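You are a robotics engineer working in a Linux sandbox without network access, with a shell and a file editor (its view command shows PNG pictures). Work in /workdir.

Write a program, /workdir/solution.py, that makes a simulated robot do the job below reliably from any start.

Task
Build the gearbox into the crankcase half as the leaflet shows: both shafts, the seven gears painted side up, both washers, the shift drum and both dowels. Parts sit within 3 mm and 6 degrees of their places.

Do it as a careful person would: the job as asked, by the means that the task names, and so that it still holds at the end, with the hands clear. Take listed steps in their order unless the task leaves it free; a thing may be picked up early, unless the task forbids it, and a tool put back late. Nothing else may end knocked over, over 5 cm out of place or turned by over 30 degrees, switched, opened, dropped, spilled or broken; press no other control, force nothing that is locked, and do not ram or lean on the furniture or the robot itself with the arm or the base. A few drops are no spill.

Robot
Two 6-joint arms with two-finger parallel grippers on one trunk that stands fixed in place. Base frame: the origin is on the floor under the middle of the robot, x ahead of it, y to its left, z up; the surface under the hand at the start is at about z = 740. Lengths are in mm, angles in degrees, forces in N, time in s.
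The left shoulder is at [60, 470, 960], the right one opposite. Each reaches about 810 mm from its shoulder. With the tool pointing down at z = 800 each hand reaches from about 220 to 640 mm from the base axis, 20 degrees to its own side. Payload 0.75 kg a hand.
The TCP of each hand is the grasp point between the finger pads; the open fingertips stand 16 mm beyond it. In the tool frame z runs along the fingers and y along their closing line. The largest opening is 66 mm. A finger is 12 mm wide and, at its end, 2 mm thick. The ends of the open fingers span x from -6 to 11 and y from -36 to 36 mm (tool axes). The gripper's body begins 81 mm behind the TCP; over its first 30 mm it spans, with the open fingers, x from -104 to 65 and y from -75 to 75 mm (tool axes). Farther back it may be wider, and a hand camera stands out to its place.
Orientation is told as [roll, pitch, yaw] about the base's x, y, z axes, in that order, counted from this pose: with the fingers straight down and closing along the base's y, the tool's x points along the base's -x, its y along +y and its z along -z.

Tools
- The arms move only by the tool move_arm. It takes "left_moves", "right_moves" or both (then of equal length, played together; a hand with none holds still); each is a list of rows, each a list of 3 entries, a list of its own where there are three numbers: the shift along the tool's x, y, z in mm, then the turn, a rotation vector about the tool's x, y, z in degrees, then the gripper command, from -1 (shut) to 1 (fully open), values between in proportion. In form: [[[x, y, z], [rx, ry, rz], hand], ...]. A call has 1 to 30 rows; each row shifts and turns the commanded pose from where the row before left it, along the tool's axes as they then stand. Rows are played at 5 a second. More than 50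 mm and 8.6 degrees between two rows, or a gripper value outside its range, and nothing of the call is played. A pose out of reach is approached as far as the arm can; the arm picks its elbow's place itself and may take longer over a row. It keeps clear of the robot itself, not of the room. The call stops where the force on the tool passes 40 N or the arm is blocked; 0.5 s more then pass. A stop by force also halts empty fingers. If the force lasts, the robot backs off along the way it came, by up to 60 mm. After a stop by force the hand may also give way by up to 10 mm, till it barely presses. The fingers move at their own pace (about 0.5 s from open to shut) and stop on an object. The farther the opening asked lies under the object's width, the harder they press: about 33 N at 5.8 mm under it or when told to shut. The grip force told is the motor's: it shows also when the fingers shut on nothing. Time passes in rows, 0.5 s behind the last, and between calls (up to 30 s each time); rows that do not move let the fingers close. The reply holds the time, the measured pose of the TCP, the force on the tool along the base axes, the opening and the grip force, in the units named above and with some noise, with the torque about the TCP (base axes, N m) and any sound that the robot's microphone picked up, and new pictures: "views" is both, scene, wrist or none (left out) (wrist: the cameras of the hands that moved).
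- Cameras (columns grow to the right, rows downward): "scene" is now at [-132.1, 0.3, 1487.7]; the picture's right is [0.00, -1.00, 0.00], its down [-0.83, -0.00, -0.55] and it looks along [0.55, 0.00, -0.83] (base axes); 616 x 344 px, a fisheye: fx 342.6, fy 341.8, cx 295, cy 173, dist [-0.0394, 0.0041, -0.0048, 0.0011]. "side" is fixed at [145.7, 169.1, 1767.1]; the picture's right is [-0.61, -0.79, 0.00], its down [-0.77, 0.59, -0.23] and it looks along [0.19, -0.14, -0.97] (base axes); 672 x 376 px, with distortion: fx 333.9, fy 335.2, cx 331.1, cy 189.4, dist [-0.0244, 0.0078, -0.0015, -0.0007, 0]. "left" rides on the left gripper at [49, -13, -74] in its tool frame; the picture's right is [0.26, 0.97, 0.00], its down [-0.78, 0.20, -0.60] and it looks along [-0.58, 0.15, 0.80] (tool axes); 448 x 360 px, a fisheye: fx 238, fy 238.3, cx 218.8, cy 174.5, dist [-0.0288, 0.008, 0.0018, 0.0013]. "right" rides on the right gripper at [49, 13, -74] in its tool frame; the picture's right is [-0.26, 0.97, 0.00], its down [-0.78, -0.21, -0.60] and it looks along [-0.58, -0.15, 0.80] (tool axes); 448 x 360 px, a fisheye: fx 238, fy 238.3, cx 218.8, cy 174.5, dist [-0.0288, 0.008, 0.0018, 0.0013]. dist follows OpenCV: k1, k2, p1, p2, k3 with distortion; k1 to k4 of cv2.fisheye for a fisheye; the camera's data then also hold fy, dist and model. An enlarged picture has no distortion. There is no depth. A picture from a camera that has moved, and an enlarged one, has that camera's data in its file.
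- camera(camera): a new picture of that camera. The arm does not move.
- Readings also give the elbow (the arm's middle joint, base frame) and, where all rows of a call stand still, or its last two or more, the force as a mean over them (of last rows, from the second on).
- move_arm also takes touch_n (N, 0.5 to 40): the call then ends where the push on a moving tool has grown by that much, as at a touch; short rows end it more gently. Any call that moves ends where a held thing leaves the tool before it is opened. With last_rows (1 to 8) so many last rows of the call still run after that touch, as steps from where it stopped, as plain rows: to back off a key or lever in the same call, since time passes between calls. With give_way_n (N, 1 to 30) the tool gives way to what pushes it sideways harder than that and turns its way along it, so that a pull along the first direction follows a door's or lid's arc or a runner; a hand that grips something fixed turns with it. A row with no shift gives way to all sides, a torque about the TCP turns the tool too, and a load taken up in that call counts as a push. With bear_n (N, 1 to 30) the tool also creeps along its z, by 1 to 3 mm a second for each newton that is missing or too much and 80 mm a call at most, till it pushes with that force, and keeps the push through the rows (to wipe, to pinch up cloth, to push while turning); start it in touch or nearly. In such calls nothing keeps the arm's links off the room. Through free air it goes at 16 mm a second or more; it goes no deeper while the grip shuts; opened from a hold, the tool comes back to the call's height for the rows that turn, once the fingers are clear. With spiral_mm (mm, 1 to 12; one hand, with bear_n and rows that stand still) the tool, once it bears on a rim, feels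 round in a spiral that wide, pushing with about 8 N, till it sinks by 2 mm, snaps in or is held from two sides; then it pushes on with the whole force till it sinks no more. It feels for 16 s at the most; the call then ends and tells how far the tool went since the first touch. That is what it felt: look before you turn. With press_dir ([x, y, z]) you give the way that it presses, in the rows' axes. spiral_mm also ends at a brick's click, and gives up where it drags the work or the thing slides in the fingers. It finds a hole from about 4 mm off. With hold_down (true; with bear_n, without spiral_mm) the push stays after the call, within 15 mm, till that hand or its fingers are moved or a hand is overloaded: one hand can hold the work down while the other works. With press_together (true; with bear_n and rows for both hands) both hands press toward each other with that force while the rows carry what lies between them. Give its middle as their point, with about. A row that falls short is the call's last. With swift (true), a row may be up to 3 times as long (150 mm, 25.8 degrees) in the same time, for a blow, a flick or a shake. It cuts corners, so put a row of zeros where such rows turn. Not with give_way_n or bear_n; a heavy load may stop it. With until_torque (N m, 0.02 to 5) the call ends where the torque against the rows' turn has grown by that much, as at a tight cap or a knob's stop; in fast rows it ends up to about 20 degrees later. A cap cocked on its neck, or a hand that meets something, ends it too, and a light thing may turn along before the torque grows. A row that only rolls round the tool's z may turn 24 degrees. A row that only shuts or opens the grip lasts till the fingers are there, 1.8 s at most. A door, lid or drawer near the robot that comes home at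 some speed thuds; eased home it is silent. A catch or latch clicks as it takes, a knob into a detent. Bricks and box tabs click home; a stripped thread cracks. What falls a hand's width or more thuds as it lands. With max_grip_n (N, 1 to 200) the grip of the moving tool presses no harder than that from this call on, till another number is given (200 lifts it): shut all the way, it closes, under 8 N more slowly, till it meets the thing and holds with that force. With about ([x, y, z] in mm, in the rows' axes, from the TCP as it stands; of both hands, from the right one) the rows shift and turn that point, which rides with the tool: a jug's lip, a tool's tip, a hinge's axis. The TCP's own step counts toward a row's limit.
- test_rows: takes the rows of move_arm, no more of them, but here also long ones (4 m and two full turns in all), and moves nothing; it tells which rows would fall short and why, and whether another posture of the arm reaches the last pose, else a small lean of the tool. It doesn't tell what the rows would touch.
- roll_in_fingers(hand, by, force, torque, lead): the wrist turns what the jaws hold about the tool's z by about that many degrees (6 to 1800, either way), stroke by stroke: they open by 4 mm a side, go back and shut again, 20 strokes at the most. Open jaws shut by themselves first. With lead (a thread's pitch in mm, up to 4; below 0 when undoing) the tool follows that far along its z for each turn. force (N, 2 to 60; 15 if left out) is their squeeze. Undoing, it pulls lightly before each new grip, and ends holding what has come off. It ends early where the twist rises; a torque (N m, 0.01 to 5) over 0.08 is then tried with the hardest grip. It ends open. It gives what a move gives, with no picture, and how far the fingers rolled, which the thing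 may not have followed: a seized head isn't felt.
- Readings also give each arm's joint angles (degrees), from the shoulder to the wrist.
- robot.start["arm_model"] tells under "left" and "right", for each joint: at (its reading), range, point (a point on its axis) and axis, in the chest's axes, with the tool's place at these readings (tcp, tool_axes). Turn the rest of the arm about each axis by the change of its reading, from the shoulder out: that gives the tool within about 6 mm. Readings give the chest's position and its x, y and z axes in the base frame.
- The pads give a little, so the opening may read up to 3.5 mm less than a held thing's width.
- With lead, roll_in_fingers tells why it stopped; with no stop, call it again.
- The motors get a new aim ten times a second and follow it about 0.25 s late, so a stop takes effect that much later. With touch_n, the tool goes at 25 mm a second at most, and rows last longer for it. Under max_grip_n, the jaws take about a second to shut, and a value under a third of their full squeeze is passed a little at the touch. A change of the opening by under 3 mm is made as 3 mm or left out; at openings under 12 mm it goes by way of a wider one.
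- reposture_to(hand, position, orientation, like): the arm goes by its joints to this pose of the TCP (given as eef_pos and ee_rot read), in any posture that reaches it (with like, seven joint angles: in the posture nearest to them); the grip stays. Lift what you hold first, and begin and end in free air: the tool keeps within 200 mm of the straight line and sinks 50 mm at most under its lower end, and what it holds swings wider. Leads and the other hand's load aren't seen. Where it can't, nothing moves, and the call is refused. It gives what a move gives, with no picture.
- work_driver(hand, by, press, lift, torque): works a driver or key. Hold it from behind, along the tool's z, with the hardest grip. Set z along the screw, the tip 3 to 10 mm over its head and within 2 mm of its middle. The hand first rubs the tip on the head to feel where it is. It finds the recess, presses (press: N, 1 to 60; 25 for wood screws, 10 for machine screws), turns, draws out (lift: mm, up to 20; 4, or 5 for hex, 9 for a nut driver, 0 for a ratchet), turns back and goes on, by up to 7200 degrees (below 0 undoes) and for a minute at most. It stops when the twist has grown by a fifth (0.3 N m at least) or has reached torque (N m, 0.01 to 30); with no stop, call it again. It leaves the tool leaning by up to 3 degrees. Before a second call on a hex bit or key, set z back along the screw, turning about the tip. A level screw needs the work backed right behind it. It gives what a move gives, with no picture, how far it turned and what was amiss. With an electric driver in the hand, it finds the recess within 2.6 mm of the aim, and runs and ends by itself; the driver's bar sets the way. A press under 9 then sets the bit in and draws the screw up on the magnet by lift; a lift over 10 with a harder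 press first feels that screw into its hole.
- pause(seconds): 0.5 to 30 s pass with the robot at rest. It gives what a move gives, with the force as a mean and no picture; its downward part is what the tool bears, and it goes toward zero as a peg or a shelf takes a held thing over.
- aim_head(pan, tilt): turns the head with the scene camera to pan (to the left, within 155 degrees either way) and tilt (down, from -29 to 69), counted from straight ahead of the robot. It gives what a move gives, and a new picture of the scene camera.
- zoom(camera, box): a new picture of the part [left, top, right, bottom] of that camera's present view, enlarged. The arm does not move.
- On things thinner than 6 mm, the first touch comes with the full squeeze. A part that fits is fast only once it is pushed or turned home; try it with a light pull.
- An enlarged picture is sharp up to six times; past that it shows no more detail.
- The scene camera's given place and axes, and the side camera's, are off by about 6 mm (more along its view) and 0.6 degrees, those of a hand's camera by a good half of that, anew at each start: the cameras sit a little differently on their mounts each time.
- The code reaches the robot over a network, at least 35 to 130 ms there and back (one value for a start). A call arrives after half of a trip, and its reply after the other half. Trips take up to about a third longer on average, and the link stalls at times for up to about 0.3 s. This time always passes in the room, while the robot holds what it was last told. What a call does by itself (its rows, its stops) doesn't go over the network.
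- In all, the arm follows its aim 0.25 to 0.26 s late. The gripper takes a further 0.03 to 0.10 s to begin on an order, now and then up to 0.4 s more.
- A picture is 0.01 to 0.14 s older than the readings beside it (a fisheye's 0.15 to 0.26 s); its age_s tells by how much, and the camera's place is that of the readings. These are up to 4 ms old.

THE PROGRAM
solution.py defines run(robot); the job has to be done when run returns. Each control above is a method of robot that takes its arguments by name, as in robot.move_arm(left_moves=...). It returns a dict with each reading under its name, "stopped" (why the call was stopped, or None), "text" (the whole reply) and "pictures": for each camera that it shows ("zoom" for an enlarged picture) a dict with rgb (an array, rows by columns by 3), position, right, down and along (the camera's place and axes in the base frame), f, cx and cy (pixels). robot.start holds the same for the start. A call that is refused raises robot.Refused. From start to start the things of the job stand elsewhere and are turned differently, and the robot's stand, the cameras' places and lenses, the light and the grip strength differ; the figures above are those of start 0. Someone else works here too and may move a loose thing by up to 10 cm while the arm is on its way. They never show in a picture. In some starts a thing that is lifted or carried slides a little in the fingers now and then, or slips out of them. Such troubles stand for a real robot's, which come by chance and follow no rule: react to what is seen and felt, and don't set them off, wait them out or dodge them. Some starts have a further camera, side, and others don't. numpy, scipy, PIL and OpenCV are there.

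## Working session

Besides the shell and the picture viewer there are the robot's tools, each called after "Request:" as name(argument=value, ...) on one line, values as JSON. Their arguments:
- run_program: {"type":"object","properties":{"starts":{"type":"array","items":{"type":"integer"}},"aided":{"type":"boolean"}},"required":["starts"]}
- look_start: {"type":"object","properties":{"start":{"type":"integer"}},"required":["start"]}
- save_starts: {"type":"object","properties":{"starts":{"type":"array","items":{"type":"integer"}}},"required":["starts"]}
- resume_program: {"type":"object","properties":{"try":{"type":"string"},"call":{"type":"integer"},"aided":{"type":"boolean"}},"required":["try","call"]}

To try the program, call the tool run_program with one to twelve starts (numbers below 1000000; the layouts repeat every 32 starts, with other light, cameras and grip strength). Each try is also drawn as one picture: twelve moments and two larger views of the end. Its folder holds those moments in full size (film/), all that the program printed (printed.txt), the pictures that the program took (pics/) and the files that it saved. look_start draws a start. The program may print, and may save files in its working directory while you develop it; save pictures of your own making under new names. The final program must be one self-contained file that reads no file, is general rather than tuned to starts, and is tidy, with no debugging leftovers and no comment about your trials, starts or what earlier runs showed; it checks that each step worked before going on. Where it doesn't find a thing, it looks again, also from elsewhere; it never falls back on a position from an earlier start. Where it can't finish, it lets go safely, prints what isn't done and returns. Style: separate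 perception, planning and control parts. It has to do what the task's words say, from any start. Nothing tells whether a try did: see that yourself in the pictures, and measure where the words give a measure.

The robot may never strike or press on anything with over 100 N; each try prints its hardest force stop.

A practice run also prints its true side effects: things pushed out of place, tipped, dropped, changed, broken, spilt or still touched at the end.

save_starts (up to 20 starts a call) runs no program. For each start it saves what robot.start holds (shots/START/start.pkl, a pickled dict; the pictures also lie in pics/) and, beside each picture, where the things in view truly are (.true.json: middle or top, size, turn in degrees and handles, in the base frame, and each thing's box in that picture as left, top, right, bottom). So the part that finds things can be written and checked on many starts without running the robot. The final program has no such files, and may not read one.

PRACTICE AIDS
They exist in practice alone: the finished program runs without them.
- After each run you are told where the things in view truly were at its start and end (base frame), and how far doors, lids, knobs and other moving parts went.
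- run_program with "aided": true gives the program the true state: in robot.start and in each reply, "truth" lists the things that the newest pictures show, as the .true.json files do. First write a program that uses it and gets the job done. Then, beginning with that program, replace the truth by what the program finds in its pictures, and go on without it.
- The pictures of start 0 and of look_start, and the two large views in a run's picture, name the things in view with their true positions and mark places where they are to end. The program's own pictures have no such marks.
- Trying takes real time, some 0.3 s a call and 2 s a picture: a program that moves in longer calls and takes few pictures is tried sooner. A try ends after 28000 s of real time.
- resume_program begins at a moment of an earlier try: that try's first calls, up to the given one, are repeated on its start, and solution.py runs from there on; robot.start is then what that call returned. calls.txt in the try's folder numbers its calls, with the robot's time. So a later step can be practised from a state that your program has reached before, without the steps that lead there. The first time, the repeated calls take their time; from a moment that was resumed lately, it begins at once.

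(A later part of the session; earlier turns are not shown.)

```bash
cd /workdir; ls; wc -l src/*.py; ls dev; ls runs | tail -20
```

```text
__pycache__
dev
pics
runs
shots
solution.py
src
src_old1
src_old2
start0
view
    16 src/00_head.py
   150 src/10_geometry.py
    88 src/20_models.py
   265 src/22_parts.py
    93 src/24_bench.py
   333 src/30_perception.py
    77 src/32_partfit.py
   203 src/34_finder.py
   288 src/40_planning.py
   209 src/50_control.py
   422 src/60_job.py
  2144 total
ba.py
base.py
boot.pkl
exp1.py
exp2.py
exp3.py
exp4.py
exp5.py
exp5b.py
exp6.py
exp7.py
exp8.py
exp9.py
f1.py
f2.py
f3.py
f4.py
f5.py
f6.py
f7.py
f8.py
fd.py
fits.py
g1.py
g2.py
h1.py
h10.py
h11.py
h12.py
h2.py
h3.py
h4.py
h5.py
h6.py
h7.py
h8.py
h9.py
held.pkl
j1.py
j10.py
j2.py
j3.py
j4.py
j5.py
j6.py
j7.py
j8.py
j9.py
kin.py
layouts.py
map.py
mk.sh
mont.py
mt.py
off.py
p1.py
p2.py
p3.py
p4.py
p5.py
p6.py
p7.py
rec.py
replay.py
rows.py
s1.py
s2.py
slips.py
st.py
st2.py
st3.py
st4.py
steps.pkl
sub.py
t.sh
t1.py
t10.py
t11.py
t12.py
t13.py
t14.py
t2.py
t3.py
t4.py
t5.py
t6.py
t7.py
t8.py
t9.py
truths.py
vis0.py
xbase.py
015_start3
015_start4
016_start0
016_start18
016_start2
016_start22
016_start24
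016_start7
017_start33
017_start35
017_start36
017_start38
017_start40
017_start41
017_start45
017_start47
017_start48
017_start49
017_start51
017_start52
```

```bash
cd /workdir; cat src/00_head.py src/10_geometry.py src/20_models.py src/22_parts.py src/24_bench.py
```

```text
"""Builds the gearbox into the crankcase half, in the order of the leaflet.

The file has six parts: geometry, models, perception, planning, control and the job itself.
Lengths are in mm and angles in degrees. Unless a name says otherwise, places are given in the
bench frame: its origin lies under the main shaft's bearing, z is the height above the floor,
and the countershaft's bearing lies towards -y.
"""
import math
from dataclasses import dataclass

import cv2
import numpy as np
from scipy.ndimage import gaussian_filter1d
from scipy.spatial import ConvexHull
from scipy.spatial.transform import Rotation

# ======================================================================================
# Geometry
# ======================================================================================

UP = np.array([0.0, 0.0, 1.0])
RAD = np.pi / 180
norm = np.linalg.norm


def unit(v):
    return v / (norm(v, axis=-1, keepdims=True) + 1e-12)


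def turn(vector):
    """Rotation matrix of a rotation vector in degrees."""
    return cv2.Rodrigues(np.asarray(vector, float) * RAD)[0]


def turn_vector(R):
    return Rotation.from_matrix(R).as_rotvec(degrees=True)


def about_y(angle):
    c, s = math.cos(angle * RAD), math.sin(angle * RAD)
    return np.array([[c, 0, s], [0, 1, 0], [-s, 0, c]])


def about_z(angle):
    c, s = math.cos(angle * RAD), math.sin(angle * RAD)
    return np.array([[c, -s, 0], [s, c, 0], [0, 0, 1]])


def angle_between(a, b):
    return math.atan2(norm(np.cross(a, b)), np.dot(a, b)) / RAD


def swing(a, b):
    """The smallest rotation that takes the direction a to the direction b."""
    return turn(unit(np.cross(a, b) + [1e-10, 0, 0]) * angle_between(a, b))


def circle(count):
    """Unit vectors all round the z axis."""
    a = np.arange(count) * 2 * np.pi / count
    return np.column_stack([np.cos(a), np.sin(a), np.zeros(count)])


def grid(*axes):
    return np.stack(np.meshgrid(*axes, indexing="ij"), -1).reshape(-1, len(axes)).astype(float)


class Pose:
    """A place and an orientation. Small changes are 6-vectors in mm and degrees."""

    def __init__(self, p=(0, 0, 0), R=np.eye(3)):
        self.p, self.R = np.array(p, float), R

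    def __matmul__(self, other):
        return Pose(self.p + self.R @ other.p, self.R @ other.R)

    @property
    def axis(self):
        return self.R[:, 2]

    def inverse(self):
        return Pose(-self.p @ self.R, self.R.T)

    def apply(self, points):
        return np.asarray(points, float) @ self.R.T + self.p

    def local(self, points):
        return (np.asarray(points, float) - self.p) @ self.R

    def along(self, distance):
        return self.p + self.axis * distance

    def shifted(self, shift):
        return Pose(self.p + shift, self.R)

    def raised(self, height):
        return Pose(self.p + UP * height, self.R)

    def nudged(self, change):
        return Pose(self.p + change[:3], turn(change[3:]) @ self.R)

    def change_to(self, other):
        return np.concatenate([other.p - self.p, turn_vector(other.R @ self.R.T)])

    def towards(self, other, share):
        return self.nudged(self.change_to(other) * share)


FINGERS_DOWN = np.diag([-1.0, 1.0, -1.0])
SIDES = {"left": 1, "right": -1}
SHOULDER = np.array([60.0, 470.0, 960.0])
UPPER_ARM = np.array([59.55, 0.0, 300.0])
FOREARM = 300.0
WRIST_TO_TCP = 199.7
JOINT_LOW = np.array([-120.0, -60.0, 21.0, -150.0, 14.0, -168.0])
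JOINT_HIGH = np.array([150.0, 66.0, 160.0, 150.0, 121.0, 168.0])
JOINT_STIFFNESS = np.array([43, 220, 200, 10, 37, 10]) * 1000 * RAD**2  # N mm a square degree


def shoulder(hand):
    return SHOULDER * [1, SIDES[hand], 1]


def forward(hand, q):
    """The tool's pose at these joint angles, with each joint's axis and pivot (base frame)."""
    s = SIDES[hand]
    waist = about_z(-s * q[0])
    upper = waist @ about_y(q[1])
    fore = upper @ about_y(q[2])
    rolled = fore @ about_z(-s * q[3])
    bent = rolled @ about_y(q[4])
    root = shoulder(hand)
    elbow = root + upper @ UPPER_ARM
    wrist = elbow + fore[:, 2] * FOREARM
    tool = Pose(wrist + bent[:, 2] * WRIST_TO_TCP, bent @ about_z(-s * q[5]))
    axes = [-s * UP, waist[:, 1], waist[:, 1], -s * fore[:, 2], rolled[:, 1], -s * bent[:, 2]]
    return tool, np.array(axes), np.array([root, root, elbow, elbow, wrist, wrist])


def inverse(hand, tool):
    """Joint angles (elbow up) for a tool pose in the base frame; None if it is too far."""
    s = SIDES[hand]
    x, y, z = tool.along(-WRIST_TO_TCP) - shoulder(hand)
    reach, upper = math.hypot(x, y), math.hypot(UPPER_ARM[0], UPPER_ARM[2])
    cosine = (reach**2 + z**2 - upper**2 - FOREARM**2) / (2 * upper * FOREARM)
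    if abs(cosine) > 1:
        return None
    bend = math.acos(cosine)
    rise = math.atan2(reach, z) - math.atan2(FOREARM * math.sin(bend), upper + FOREARM * cosine)
    crank, azimuth = math.atan2(UPPER_ARM[0], UPPER_ARM[2]), math.atan2(y, x)
    M = (about_z(azimuth / RAD) @ about_y((rise + bend) / RAD)).T @ tool.R
    return np.degrees([-s * azimuth, rise - crank, bend + crank, -s * math.atan2(M[1, 2], M[0, 2]),
                       math.acos(max(-1, min(1, M[2, 2]))), -s * math.atan2(M[2, 1], -M[2, 0])])


def within_limits(q, margin=0.0):
    return q is not None and bool(((q > JOINT_LOW + margin) & (q < JOINT_HIGH - margin)).all())


def tool_turn(heading, tilt):
    """Fingers down, hand camera behind them as seen along the heading, then tilted forward.

    The closing line of the fingers stays level."""
    return about_z(heading) @ about_y(-tilt) @ FINGERS_DOWN


# ======================================================================================
# Models: the crankcase, the bench round it, the parts and the gripper
# ======================================================================================

BRIGHTER = np.ones(3) / math.sqrt(3)
ANY_CONTRAST = np.zeros(3)


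class Edges:
    """Points on the edges of a thing. Towards `across` the colour changes by `contrast`.

    A contrast is a direction in red, green and blue, or a pair of them if either may show."""

    def __init__(self, points, tangents, across, contrast):
        self.points, self.tangents, self.across = points, tangents, across
        self.contrast = np.broadcast_to(contrast, (len(points), 2, 3))

    def __len__(self):
        return len(self.points)

    def __getitem__(self, keep):
        return Edges(self.points[keep], self.tangents[keep], self.across[keep], self.contrast[keep])

    def placed(self, pose):
        return Edges(pose.apply(self.points), self.tangents @ pose.R.T, self.across @ pose.R.T,
                     self.contrast)

    @staticmethod
    def join(pieces):
        return Edges(*(np.vstack([getattr(piece, name) for piece in pieces])
                       for name in ("points", "tangents", "across", "contrast")))

    @staticmethod
    def ring(centre, radius, contrast, count):
        """A level circle whose outside differs from its inside by `contrast`."""
        out = circle(count)
        return Edges(np.array(centre) + out * radius, np.cross(UP, out), out, contrast)

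    @staticmethod
    def line(start, end, across, contrast, count):
        share = (np.arange(count)[:, None] + 0.5) / count
        ones = np.ones((count, 1))
        return Edges(start + (end - start) * share, unit(end - start) * ones, across * ones, contrast)


MAT_Z, BOARD_Z, BEARING_Z, RIM_Z, RACK_Z = 740.0, 759.0, 781.7, 802.2, 760.2
MAIN_BEARING, COUNTER_BEARING, DRUM_BEARING = (0.0, 0.0), (0.0, -38.8), (38.04, -78.05)
BIG_BEARING = (0.04, 64.13)
DOWEL_BOSSES = [(-61.16, 104.1), (-68.2, -111.11)]
LUGS = [(12.02, 132.38), (66.14, 88.16), (75.22, 16.02), (80.03, -54.04), (19.96, -118.19),
        (-73.24, 41.05), (-76.18, -39.0)]
RIM_WIDTH = 6.51
RIM = np.array([
    (14.9, 124.0), (19.4, 122.5), (31.6, 117.0), (42.9, 108.1), (53.9, 93.7), (59.8, 78.8),
    (62.2, 59.6), (67.6, 7.0), (71.3, -76.3), (71.1, -85.5), (66.7, -94.5), (63.1, -99.4),
    (56.0, -106.5), (47.0, -109.1), (38.5, -109.9), (-40.9, -109.7), (-48.3, -108.9),
    (-54.1, -105.7), (-59.3, -101.6), (-63.3, -96.1), (-67.3, -89.1), (-67.4, -81.5),
    (-65.5, 25.0), (-61.8, 61.9), (-59.4, 79.7), (-53.5, 93.6), (-43.4, 107.5), (-30.9, 117.4),
    (-17.5, 123.1), (-13.1, 124.2), (1.4, 125.9)])


def case_edges():
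    """The edges of the crankcase by which a camera finds its own place."""
    pieces = []
    for centre, outer, inner in [(MAIN_BEARING, 15.43, 10.29), (COUNTER_BEARING, 15.43, 10.29),
                                 (DRUM_BEARING, 13.93, 8.71)]:
        pieces += [Edges.ring((*centre, BEARING_Z), outer, BRIGHTER, 24),
                   Edges.ring((*centre, BEARING_Z), inner, -BRIGHTER, 16)]
    pieces.append(Edges.ring((*BIG_BEARING, 784.9), 12.67, BRIGHTER, 16))
    for centres, z, outer, inner in [(LUGS, 802.04, 6.34, 2.69), (DOWEL_BOSSES, 801.7, 10.04, 5.32)]:
        for centre in centres:
            ring = Edges.ring((*centre, z), outer, -BRIGHTER, 20)
            depth = [cv2.pointPolygonTest(RIM.astype(np.float32), tuple(p[:2]), True) for p in ring.points]
            pieces += [ring[np.array(depth) < -RIM_WIDTH - 1], Edges.ring((*centre, z), inner, BRIGHTER, 10)]
    eyes = np.array(LUGS + DOWEL_BOSSES)
    corners = np.column_stack([RIM, np.full(len(RIM), RIM_Z)])
    for start, end in zip(corners, np.roll(corners, -1, 0)):
        out, count = np.cross(UP, unit(end - start)), max(1, round(norm(end - start) / 6))
        for line in (Edges.line(start, end, out, BRIGHTER, count),
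                     Edges.line(start + out * RIM_WIDTH, end + out * RIM_WIDTH, out, -BRIGHTER, count)):
            pieces.append(line[norm(line.points[:, None, :2] - eyes, axis=2).min(1) > 11])
    return Edges.join(pieces)


CASE_EDGES = case_edges()
CASE_MIDDLE = np.array([0.0, 5.0, 795.0])


@dataclass(frozen=True)
class Colour:
    """A range of hues (degrees), of saturations (per cent) and of brightness (0 to 255)."""
    hue: tuple = (0, 360)
    saturation: tuple = (0, 100)
    brightness: tuple = (0, 1000)

    def shows(self, hsv):
        hue, saturation, brightness = np.moveaxis(hsv, -1, 0)
        return (((hue - self.hue[0]) % 360 <= self.hue[1] - self.hue[0])
                & (saturation * 100 >= self.saturation[0]) & (saturation * 100 <= self.saturation[1])
                & (brightness >= self.brightness[0]) & (brightness <= self.brightness[1]))


WHITE = Colour(saturation=(0, 18), brightness=(160, 1000))
STEEL = (Colour(saturation=(0, 10)), Colour((-20, 70), (0, 33)))
DARK_STEEL = (Colour(saturation=(0, 12), brightness=(0, 135)), Colour((-20, 70), (0, 33), (0, 135)))
STEEL_WEIGHT = 7.0e-5  # N a cubic mm


class Shape:
    """A turned part. In its own frame z runs along the axis, up from the end that goes in first.

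    profile: (z, outer radius) pairs. rings: (z, radius, contrast outwards, side) of the circles
    that show on it, where side is 1 or -1 if only the half towards or away from the eye is sharp.
    flanks: (z from, z to, radius, contrast) of the stretches whose outline shows. grips: (z, width).
    marks: (z, radius) of circles on it that have one of its colours.
    details: (pixels a mm, rings), the finer rings that show in their stead from that scale on."""

    def __init__(self, profile, bore, rings, flanks, grips, marks, colours, details=(np.inf, ())):
        self.heights, self.radii = np.array(profile, float).T
        self.detail_scale, self.details = details
        self.bore, self.rings, self.flanks, self.grips, self.colours = bore, rings, flanks, grips, colours
        self.marks = np.vstack([circle(12) * radius + UP * z for z, radius in marks])
        self.length, self.radius = self.heights[-1], self.radii.max()
        self.middle = UP * self.length / 2
        self.skin = self.surface(1.0)
        self.hull = self.surface(4.0)
        radii = np.interp(np.arange(0.25, self.length, 0.5), self.heights, self.radii)
        self.weight = np.pi * (radii**2 - bore**2).sum() * 0.5 * STEEL_WEIGHT

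    def surface(self, spacing):
        outline = [(0, 0), *zip(self.heights, self.radii), (self.length, 0)]
        points = []
        for a, b in zip(outline, outline[1:]):
            for z, radius in np.linspace(a, b, int(math.dist(a, b) / spacing) + 2):
                points.append(circle(int(2 * np.pi * radius / spacing) + 1) * radius + UP * z)
        return np.vstack(points)

    def contains(self, points, margin):
        z, radius = points[..., 2], np.hypot(points[..., 0], points[..., 1])
        return ((z > -margin) & (z < self.length + margin) & (radius > self.bore - margin)
                & (radius < np.interp(z, self.heights, self.radii) + margin))

    def hides(self, points, eye, margin):
        """Which points this part keeps from the eye; all in the part's own frame."""
        rays, size = unit(eye - points), math.hypot(self.radius, self.length / 2) + 2
        nearest = ((self.middle - points) * rays).sum(1)
        close = norm(points + rays * nearest[:, None] - self.middle, axis=1) < size
        steps = nearest[close, None] + np.arange(-size, size, 0.8)
        inside = self.contains(points[close, None] + rays[close, None] * steps[..., None], margin)
        close[close] = (inside & (steps > 0.5)).any(1)
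        return close

    def edges(self, eye, scale=0.0):
        """The edges that show from this place in the part's own frame."""
        towards, distance = unit(eye * [1, 1, 0] + [1e-9, 0, 0]), max(math.hypot(*eye[:2]), 1e-6)
        pieces = []
        for z, radius, contrast, side in self.rings if scale < self.detail_scale else self.details:
            ring = Edges.ring((0, 0, z), radius, contrast, int(24 + 1.5 * radius))
            facing = unit((eye - ring.points) * [1, 1, 0])
            pieces.append(ring[side * (ring.across * facing).sum(1) > -0.1])
        for low, high, radius, contrast in self.flanks:
            if distance > 1.5 * radius:
                for sign in (1, -1):
                    out = about_z(sign * math.acos(radius / distance) / RAD) @ towards
                    pieces.append(Edges.line(out * radius + UP * low, out * radius + UP * high, out,
                                             contrast, int((high - low) / 2) + 2))
        edges = Edges.join(pieces)
        return edges[~self.hides(edges.points, eye, -0.35)]

    def marks_seen(self, eye):
        return self.marks[~self.hides(self.marks, eye, -0.35)]

    def halo(self, edges, eye):
        """Points a little outside the outline that these edges have from this place."""
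        points = edges.points + edges.across * 2.5
        return points[~self.hides(points + unit(points - eye) * 200, eye, 1.0)]


def gear(diameter, paint, colour):
    """paint is the hub's red, green and blue; the white gear's hub has no painted ring round it."""
    teeth, paint = diameter / 2, np.array(paint, float)
    hub = [(14.5, 11.6, ANY_CONTRAST, -1), (12, 11.6, ANY_CONTRAST, 1)]
    if colour is WHITE:
        rings = [(15, 8.78, BRIGHTER, 1), (15, 11.6, -BRIGHTER, 0), (12, 8.78, BRIGHTER, -1)]
        details = [*hub, (15, 11.1, ANY_CONTRAST, 1), (15, 9.3, ANY_CONTRAST, -1), (14.5, 8.78, BRIGHTER, 1)]
    else:
        rings = [(14.7, 8.9, unit(paint), 1), (12, 14.6, -unit(paint - paint.mean()), 0), (12, 8.78, unit(paint), -1)]
        details = rings + hub + [(12, teeth - 3.4, ANY_CONTRAST, 0)] * (teeth > 20.7)
    return Shape([(0, teeth), (11.9, teeth), (12, 11.6), (14.5, 11.6), (15, 11.1)], 8.78, rings, [], [(8, diameter)],
                 [(15, 10.2)], (colour,), (5.0, details))


BRASS = np.array([(0.57, 0.42, -0.71), (0.25, 0.22, 0.12)])
BLUER_OR_BRIGHTER = unit(np.array([(-0.6, 0.1, 0.9), (1, 1, 1)]))
BLUER_OR_DARKER = unit(np.array([(-0.9, -0.2, 0.6), (-1, -0.9, -0.7)]))
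GEARS = {"red": gear(56, (190, 40, 30), Colour((-15, 13), (38, 100))),
         "yellow": gear(49, (215, 185, 30), Colour((41, 70), (48, 100))),
         "green": gear(42, (35, 135, 50), Colour((95, 160), (28, 100))),
         "blue": gear(36, (45, 100, 205), Colour((205, 235), (44, 100), (110, 1000))),
         "white": gear(27, (200, 200, 200), WHITE),
         "orange": gear(34, (215, 115, 30), Colour((14, 40), (50, 100), (120, 1000))),
         "purple": gear(41, (120, 55, 160), Colour((255, 315), (25, 100)))}
MAIN_SHAFT = Shape(
    [(0, 6), (1.5, 7.5), (15.9, 7.5), (16, 12), (30, 12), (30.1, 10.3), (33, 10.3), (33.1, 8.5),
     (87, 8.5), (89, 7.5), (116.5, 7.5), (118, 6)], 0,
    [(118, 5.95, ANY_CONTRAST, 1), (116.4, 7.55, ANY_CONTRAST, 0), (112, 7.6, BRIGHTER, 1),
     (100, 7.65, -BRIGHTER, 1), (1.5, 7.5, ANY_CONTRAST, 1)],
    [(36, 85, 8.45, ANY_CONTRAST), (91, 116, 7.6, ANY_CONTRAST), (2, 15, 7.5, ANY_CONTRAST)],
    [(47, 17), (62, 17), (78, 17)],
    [(118, 3), (106, 7.5), (94, 7.5)], STEEL)
COUNTERSHAFT = Shape(
    [(0, 6), (1.5, 7.5), (15.9, 7.5), (16, 12.5), (18, 12.5), (18.1, 8.5), (87, 8.5), (89, 7.5),
     (100.5, 7.5), (102, 6)], 0,
    [(102, 5.95, ANY_CONTRAST, 1), (100.4, 7.55, ANY_CONTRAST, -1), (99.5, 7.6, -BRIGHTER, 1),
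     (92, 7.65, BRIGHTER, 1), (18, 12.3, ANY_CONTRAST, 0), (1.5, 7.5, ANY_CONTRAST, 1)],
    [(21, 85, 8.45, ANY_CONTRAST), (91, 99, 7.6, ANY_CONTRAST), (2, 15, 7.5, ANY_CONTRAST)],
    [(45, 17), (60, 17), (76, 17)],
    [(102, 3), (96, 7.5), (18, 10.5)], STEEL)
WASHER = Shape(
    [(0, 13.65), (2, 13.65)], 9.15,
    [(0.2, 13.65, -BRASS, 1), (1.9, 13.65, -BRASS, -1), (1.9, 9.15, BRASS, 1), (0.2, 9.15, BRASS, -1)],
    [], [(1, 27.3)], [(2, 11.4)], (Colour((36, 70), (8, 70)), Colour(saturation=(0, 25), brightness=(160, 1000))))
DOWEL = Shape(
    [(0, 4.5), (0.5, 4.95), (19.5, 4.95), (20, 4.5)], 3.95,
    [(20, 3.95, BRIGHTER, 0), (20, 4.95, BLUER_OR_DARKER, 0), (0.5, 4.95, ANY_CONTRAST, 1)],
    [(1, 19, 4.95, ANY_CONTRAST)], [(17, 9.9)],
    [(20, 4.2)], STEEL,
    (5.0, [(20, 3.95, ANY_CONTRAST, 0), (20, 4.45, ANY_CONTRAST, 0), (19.45, 4.95, ANY_CONTRAST, 1),
           (0.55, 4.95, ANY_CONTRAST, 1)]))
DRUM = Shape(
    [(0, 5), (1, 6), (13.9, 6), (14, 16.5), (15, 17.5), (73, 17.5), (74, 16.5), (74.1, 9), (90, 9), (91, 8)], 0,
    [(91, 8.3, ANY_CONTRAST, 0), (73.5, 17.2, ANY_CONTRAST, 0), (14.5, 17.3, ANY_CONTRAST, 1)],
    [(16, 72, 17.45, BLUER_OR_BRIGHTER), (76, 89, 8.95, ANY_CONTRAST), (1, 13, 6, BLUER_OR_BRIGHTER)],
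    [(57, 35), (44, 35)],
    [(20, 17.5), (36, 17.5), (52, 17.5), (68, 17.5), (74.1, 13), (84, 9), (91, 5)], DARK_STEEL,
    (2.8, [(91, 7.95, ANY_CONTRAST, 0), (90, 8.95, ANY_CONTRAST, 0), (74, 16.45, ANY_CONTRAST, 0),
           (73, 17.45, ANY_CONTRAST, 0), (74.1, 9, ANY_CONTRAST, 1), (15, 17.45, BLUER_OR_BRIGHTER, 1)]))


@dataclass
class Seat:
    """Where a part rests. On its way down it meets the seat with its origin at the height `mouth`.

    Gears and washers go over the part `carrier`."""
    pose: Pose
    mouth: float
    carrier: object = None

    @property
    def depth(self):
        return self.mouth - self.pose.p[2]


class Part:
    """A part of the gearbox, where it belongs and where it was last seen."""

    def __init__(self, name, shape, place, height, mouth, carrier=None):
        self.name, self.shape = name, shape
        self.seat = Seat(Pose((*place, height)), mouth, carrier)
        self.pose = None
        self.fitted = False

    @property
    def middle(self):
        return self.pose.apply(self.shape.middle)

    def hides(self, points, eye):
        if self.pose is None:
            return np.zeros(len(points), bool)
        return self.shape.hides(self.pose.local(points), self.pose.local(eye), 1.0)


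def gearbox():
    """All parts in the order of the leaflet."""
    foot = BEARING_Z - 15.6
    main = Part("main shaft", MAIN_SHAFT, MAIN_BEARING, foot, BEARING_Z)
    counter = Part("countershaft", COUNTERSHAFT, COUNTER_BEARING, foot, BEARING_Z)

    def threaded(name, shape, shaft, height):
        return Part(name, shape, shaft.seat.pose.p[:2], foot + height, foot + shaft.shape.length, shaft)

    stacks = [(counter, 18.1, ("red", "yellow", "green", "blue")), (main, 33.2, ("white", "orange", "purple"))]
    return [main, counter,
            *(threaded(f"{colour} gear", GEARS[colour], shaft, lowest + 15.25 * k)
              for shaft, lowest, colours in stacks for k, colour in enumerate(colours)),
            threaded("countershaft's washer", WASHER, counter, 79),
            threaded("main shaft's washer", WASHER, main, 79),
            Part("shift drum", DRUM, DRUM_BEARING, BEARING_Z - 14, BEARING_Z),
            Part("left dowel", DOWEL, DOWEL_BOSSES[0], RIM_Z - 8, RIM_Z),
            Part("right dowel", DOWEL, DOWEL_BOSSES[1], RIM_Z - 8, RIM_Z)]


OPEN = 66.0
FINGERTIP = 16.3
PINCH = np.array([2.5, 0.0, 11.0])


class Block:
    """A convex piece of the gripper between two rectangles, each (z, x from, x to, y from, y to)."""

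    def __init__(self, near, far, spacing):
        near, far = np.array(near, float), np.array(far, float)
        corners = [(x, y, r[0]) for r in (near, far) for x in r[1:3] for y in r[3:5]]
        self.planes = np.unique(ConvexHull(corners).equations.round(6), axis=0)
        points, layers = [], np.linspace(near, far, int(abs(far[0] - near[0]) / spacing) + 2)
        for k, (z, *sides) in enumerate(layers):
            xs, ys = (np.linspace(a, b, int((b - a) / spacing) + 2) for a, b in (sides[:2], sides[2:]))
            layer = grid(xs, ys, [z])
            rim = np.isin(layer[:, 0], sides[:2]) | np.isin(layer[:, 1], sides[2:])
            points.append(layer[rim | (k == 0)])
        self.points = np.vstack(points)

    def hides(self, points, eye, margin):
        start = points @ self.planes[:, :3].T + self.planes[:, 3] - margin
        end = self.planes[:, :3] @ eye + self.planes[:, 3] - margin
        crossing = start / (start - end + 1e-12)
        enter = np.where(start > 0, np.where(end > 0, 2, crossing), 0).max(1)
        leave = np.where((start <= 0) & (end > 0), crossing, 1).min(1)
        return enter < leave


FINGER = [Block((FINGERTIP, -3.3, 8.3, 0.6, 2.2), (-5, -11, 12.5, 1.8, 11.3), 2.0),
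          Block((-5, -11, 12.5, 1.8, 11.3), (-42, -27, 21, 4, 27), 4.0),
          Block((-44, -29, 28, 4, 30), (-81, -29, 28, 4, 32), 8.0)]
HOUSING = [Block((-81, -32, 32, -75, 75), (-115, -32, 32, -75, 75), 9.0),
           Block((-72, 35, 65, -28, 28), (-111, 30, 65, -28, 28), 9.0),
           Block((-85, -104, -55, -25, 25), (-140, -104, -30, -25, 25), 9.0),
           Block((-115, -40, 40, -40, 40), (-230, -40, 40, -40, 40), 14.0)]
FINGER_POINTS = np.vstack([block.points for block in FINGER])
HOUSING_POINTS = np.vstack([block.points for block in HOUSING])


def gripper_points(width):
    """Points all over the gripper, in the tool's frame, at this opening."""
    finger = FINGER_POINTS + [0, width / 2, 0]
    return np.vstack([finger, finger * [1, -1, 1], HOUSING_POINTS])


@dataclass
class Fingers:
    """The fingers, as something that stands in the camera's way."""
    tool: Pose
    width: float

    def hides(self, points, eye):
        hidden = np.zeros(len(points), bool)
        for sign in (1, -1):
            local, seen_from = (self.tool.local(p) * [1, sign, 1] - [0, self.width / 2, 0] for p in (points, eye))
            for block in FINGER:
                hidden |= block.hides(local, seen_from, 0.0)
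        return hidden


FURNITURE = [  # x from, x to, y from, y to, top
    (-85, 86, -128, 143, BOARD_Z),  # the board under the crankcase
    (-43, 113, -257, -161, RACK_Z),  # the shafts' rack
    (-91, -59, -257, -161, 750.4),  # the dowels' rack
    (-158, -110, -186.6, -181, 747), (-158, -110, -236.6, -231, 747),  # the washers' rails
    (-24, 205, -900, -300, 753), (10, 195, -900, -328, 790),  # the wiring board and what is on it
    (-175, -70, -900, -352, 753), (-70, -35, -900, -368, 753),  # its leads
    (222, 420, -900, -352, 1000)]  # its card
SHAFT_HOLES = [Seat(Pose((85.0, -188.8, 744)), RACK_Z), Seat(Pose((35.0, -238.8, 744)), RACK_Z)]
RACK_HOLES = {MAIN_SHAFT: SHAFT_HOLES, COUNTERSHAFT: SHAFT_HOLES, DRUM: [Seat(Pose((-15.1, -188.8, 746)), RACK_Z)]}
MAT = (-213, 240, -400, 298)  # the part of it that is searched
CASE_FLOOR_Z = 781.0
LEAFLET_WIDTH, LEAFLET_DEPTH = 420.0, 195.0
LEAFLET_SLOPE = np.array([134.0, 0.0, 265.0])  # from the sheet's foot to its top
PLATFORM = (-400, 182, -720, 720, 835)  # the robot's own, in the base frame


class Relief:
    """The height of everything over the bench, on a grid."""
    STEP = 1.25
    CORNER = np.array([-480.0, -900.0])
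    CELLS = (760, 1280)
    MARGINS = (0, 1.5, 3, 6, 10, 18)

    def __init__(self, heights):
        self.heights = heights
        self.grown = {0: heights}

    @classmethod
    def of_bench(cls, base):
        """The fixed things. base is the robot's base frame in the bench frame."""
        relief = cls(np.full(cls.CELLS, MAT_Z, np.float32))
        for *sides, top in FURNITURE:
            relief.fill(rectangle(*sides), top)
        relief.fill(base.apply(rectangle(*PLATFORM[:4])), PLATFORM[4])
        rim = np.column_stack([RIM, np.zeros(len(RIM))])
        outward = np.cross(UP, unit(np.roll(rim, -1, 0) - np.roll(rim, 1, 0)))
        relief.fill(rim + outward * RIM_WIDTH, RIM_Z)
        relief.fill(rim, CASE_FLOOR_Z)
        for centres, radius, top in [(LUGS, 6.3, RIM_Z), (DOWEL_BOSSES, 10, RIM_Z), ([BIG_BEARING], 32, 785)]:
            for centre in centres:
                relief.fill(circle(24) * radius + (*centre, 0), top)
        return relief

    def fill(self, corners, top):
        cells = (corners[:, :2] - self.CORNER) / self.STEP
        cv2.fillPoly(self.heights, [np.round(cells[:, ::-1] * 16).astype(np.int32)], float(top), shift=4)
        self.grown = {0: self.heights}

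    def add_leaflet(self, foot):
        for x in np.arange(-2, LEAFLET_DEPTH, 3):
            top = MAT_Z + LEAFLET_SLOPE[2] * min(1, (x + 7) / LEAFLET_SLOPE[0])
            self.fill(foot.apply(rectangle(x, x + 4, -LEAFLET_WIDTH / 2 - 3, LEAFLET_WIDTH / 2 + 3)), top)

    def cells(self, points):
        index = np.round((points[..., :2] - self.CORNER) / self.STEP).astype(int)
        return tuple(np.clip(index[..., k], 0, self.CELLS[k] - 1) for k in (0, 1))

    def with_parts(self, parts):
        heights = self.heights.copy()
        for part in parts:
            if part.pose is not None:
                skin = part.pose.apply(part.shape.skin)
                np.maximum.at(heights, self.cells(skin), skin[:, 2])
        return Relief(heights)

    def height(self, points, margin=0):
        """The greatest height within the margin of each point; the least if the margin is below 0."""
        if margin not in self.grown:
            disc = cv2.getStructuringElement(cv2.MORPH_ELLIPSE, (2 * round(abs(margin) / self.STEP) + 1,) * 2)
            self.grown[margin] = (cv2.dilate if margin > 0 else cv2.erode)(self.heights, disc)
        return self.grown[margin][self.cells(points)]

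    def clearance(self, points, wariness=1.0):
        """The widest margin that all these points keep; -1 if one of them touches.

        wariness is the share of the margin that each point has to keep downwards as well."""
        kept = -1
        for margin in self.MARGINS:
            if (points[..., 2] - wariness * margin < self.height(points, margin) - 0.3).any():
                break
            kept = margin
        return kept

    def hides(self, points, eye):
        march = points[:, None] + unit(eye - points)[:, None] * np.arange(4.0, 100.0, 3.0)[:, None]
        return (march[..., 2] < self.height(march) - 2).any(1)


def rectangle(x_from, x_to, y_from, y_to):
    return np.array([(x_from, y_from, 0), (x_to, y_from, 0), (x_to, y_to, 0), (x_from, y_to, 0)], float)
```

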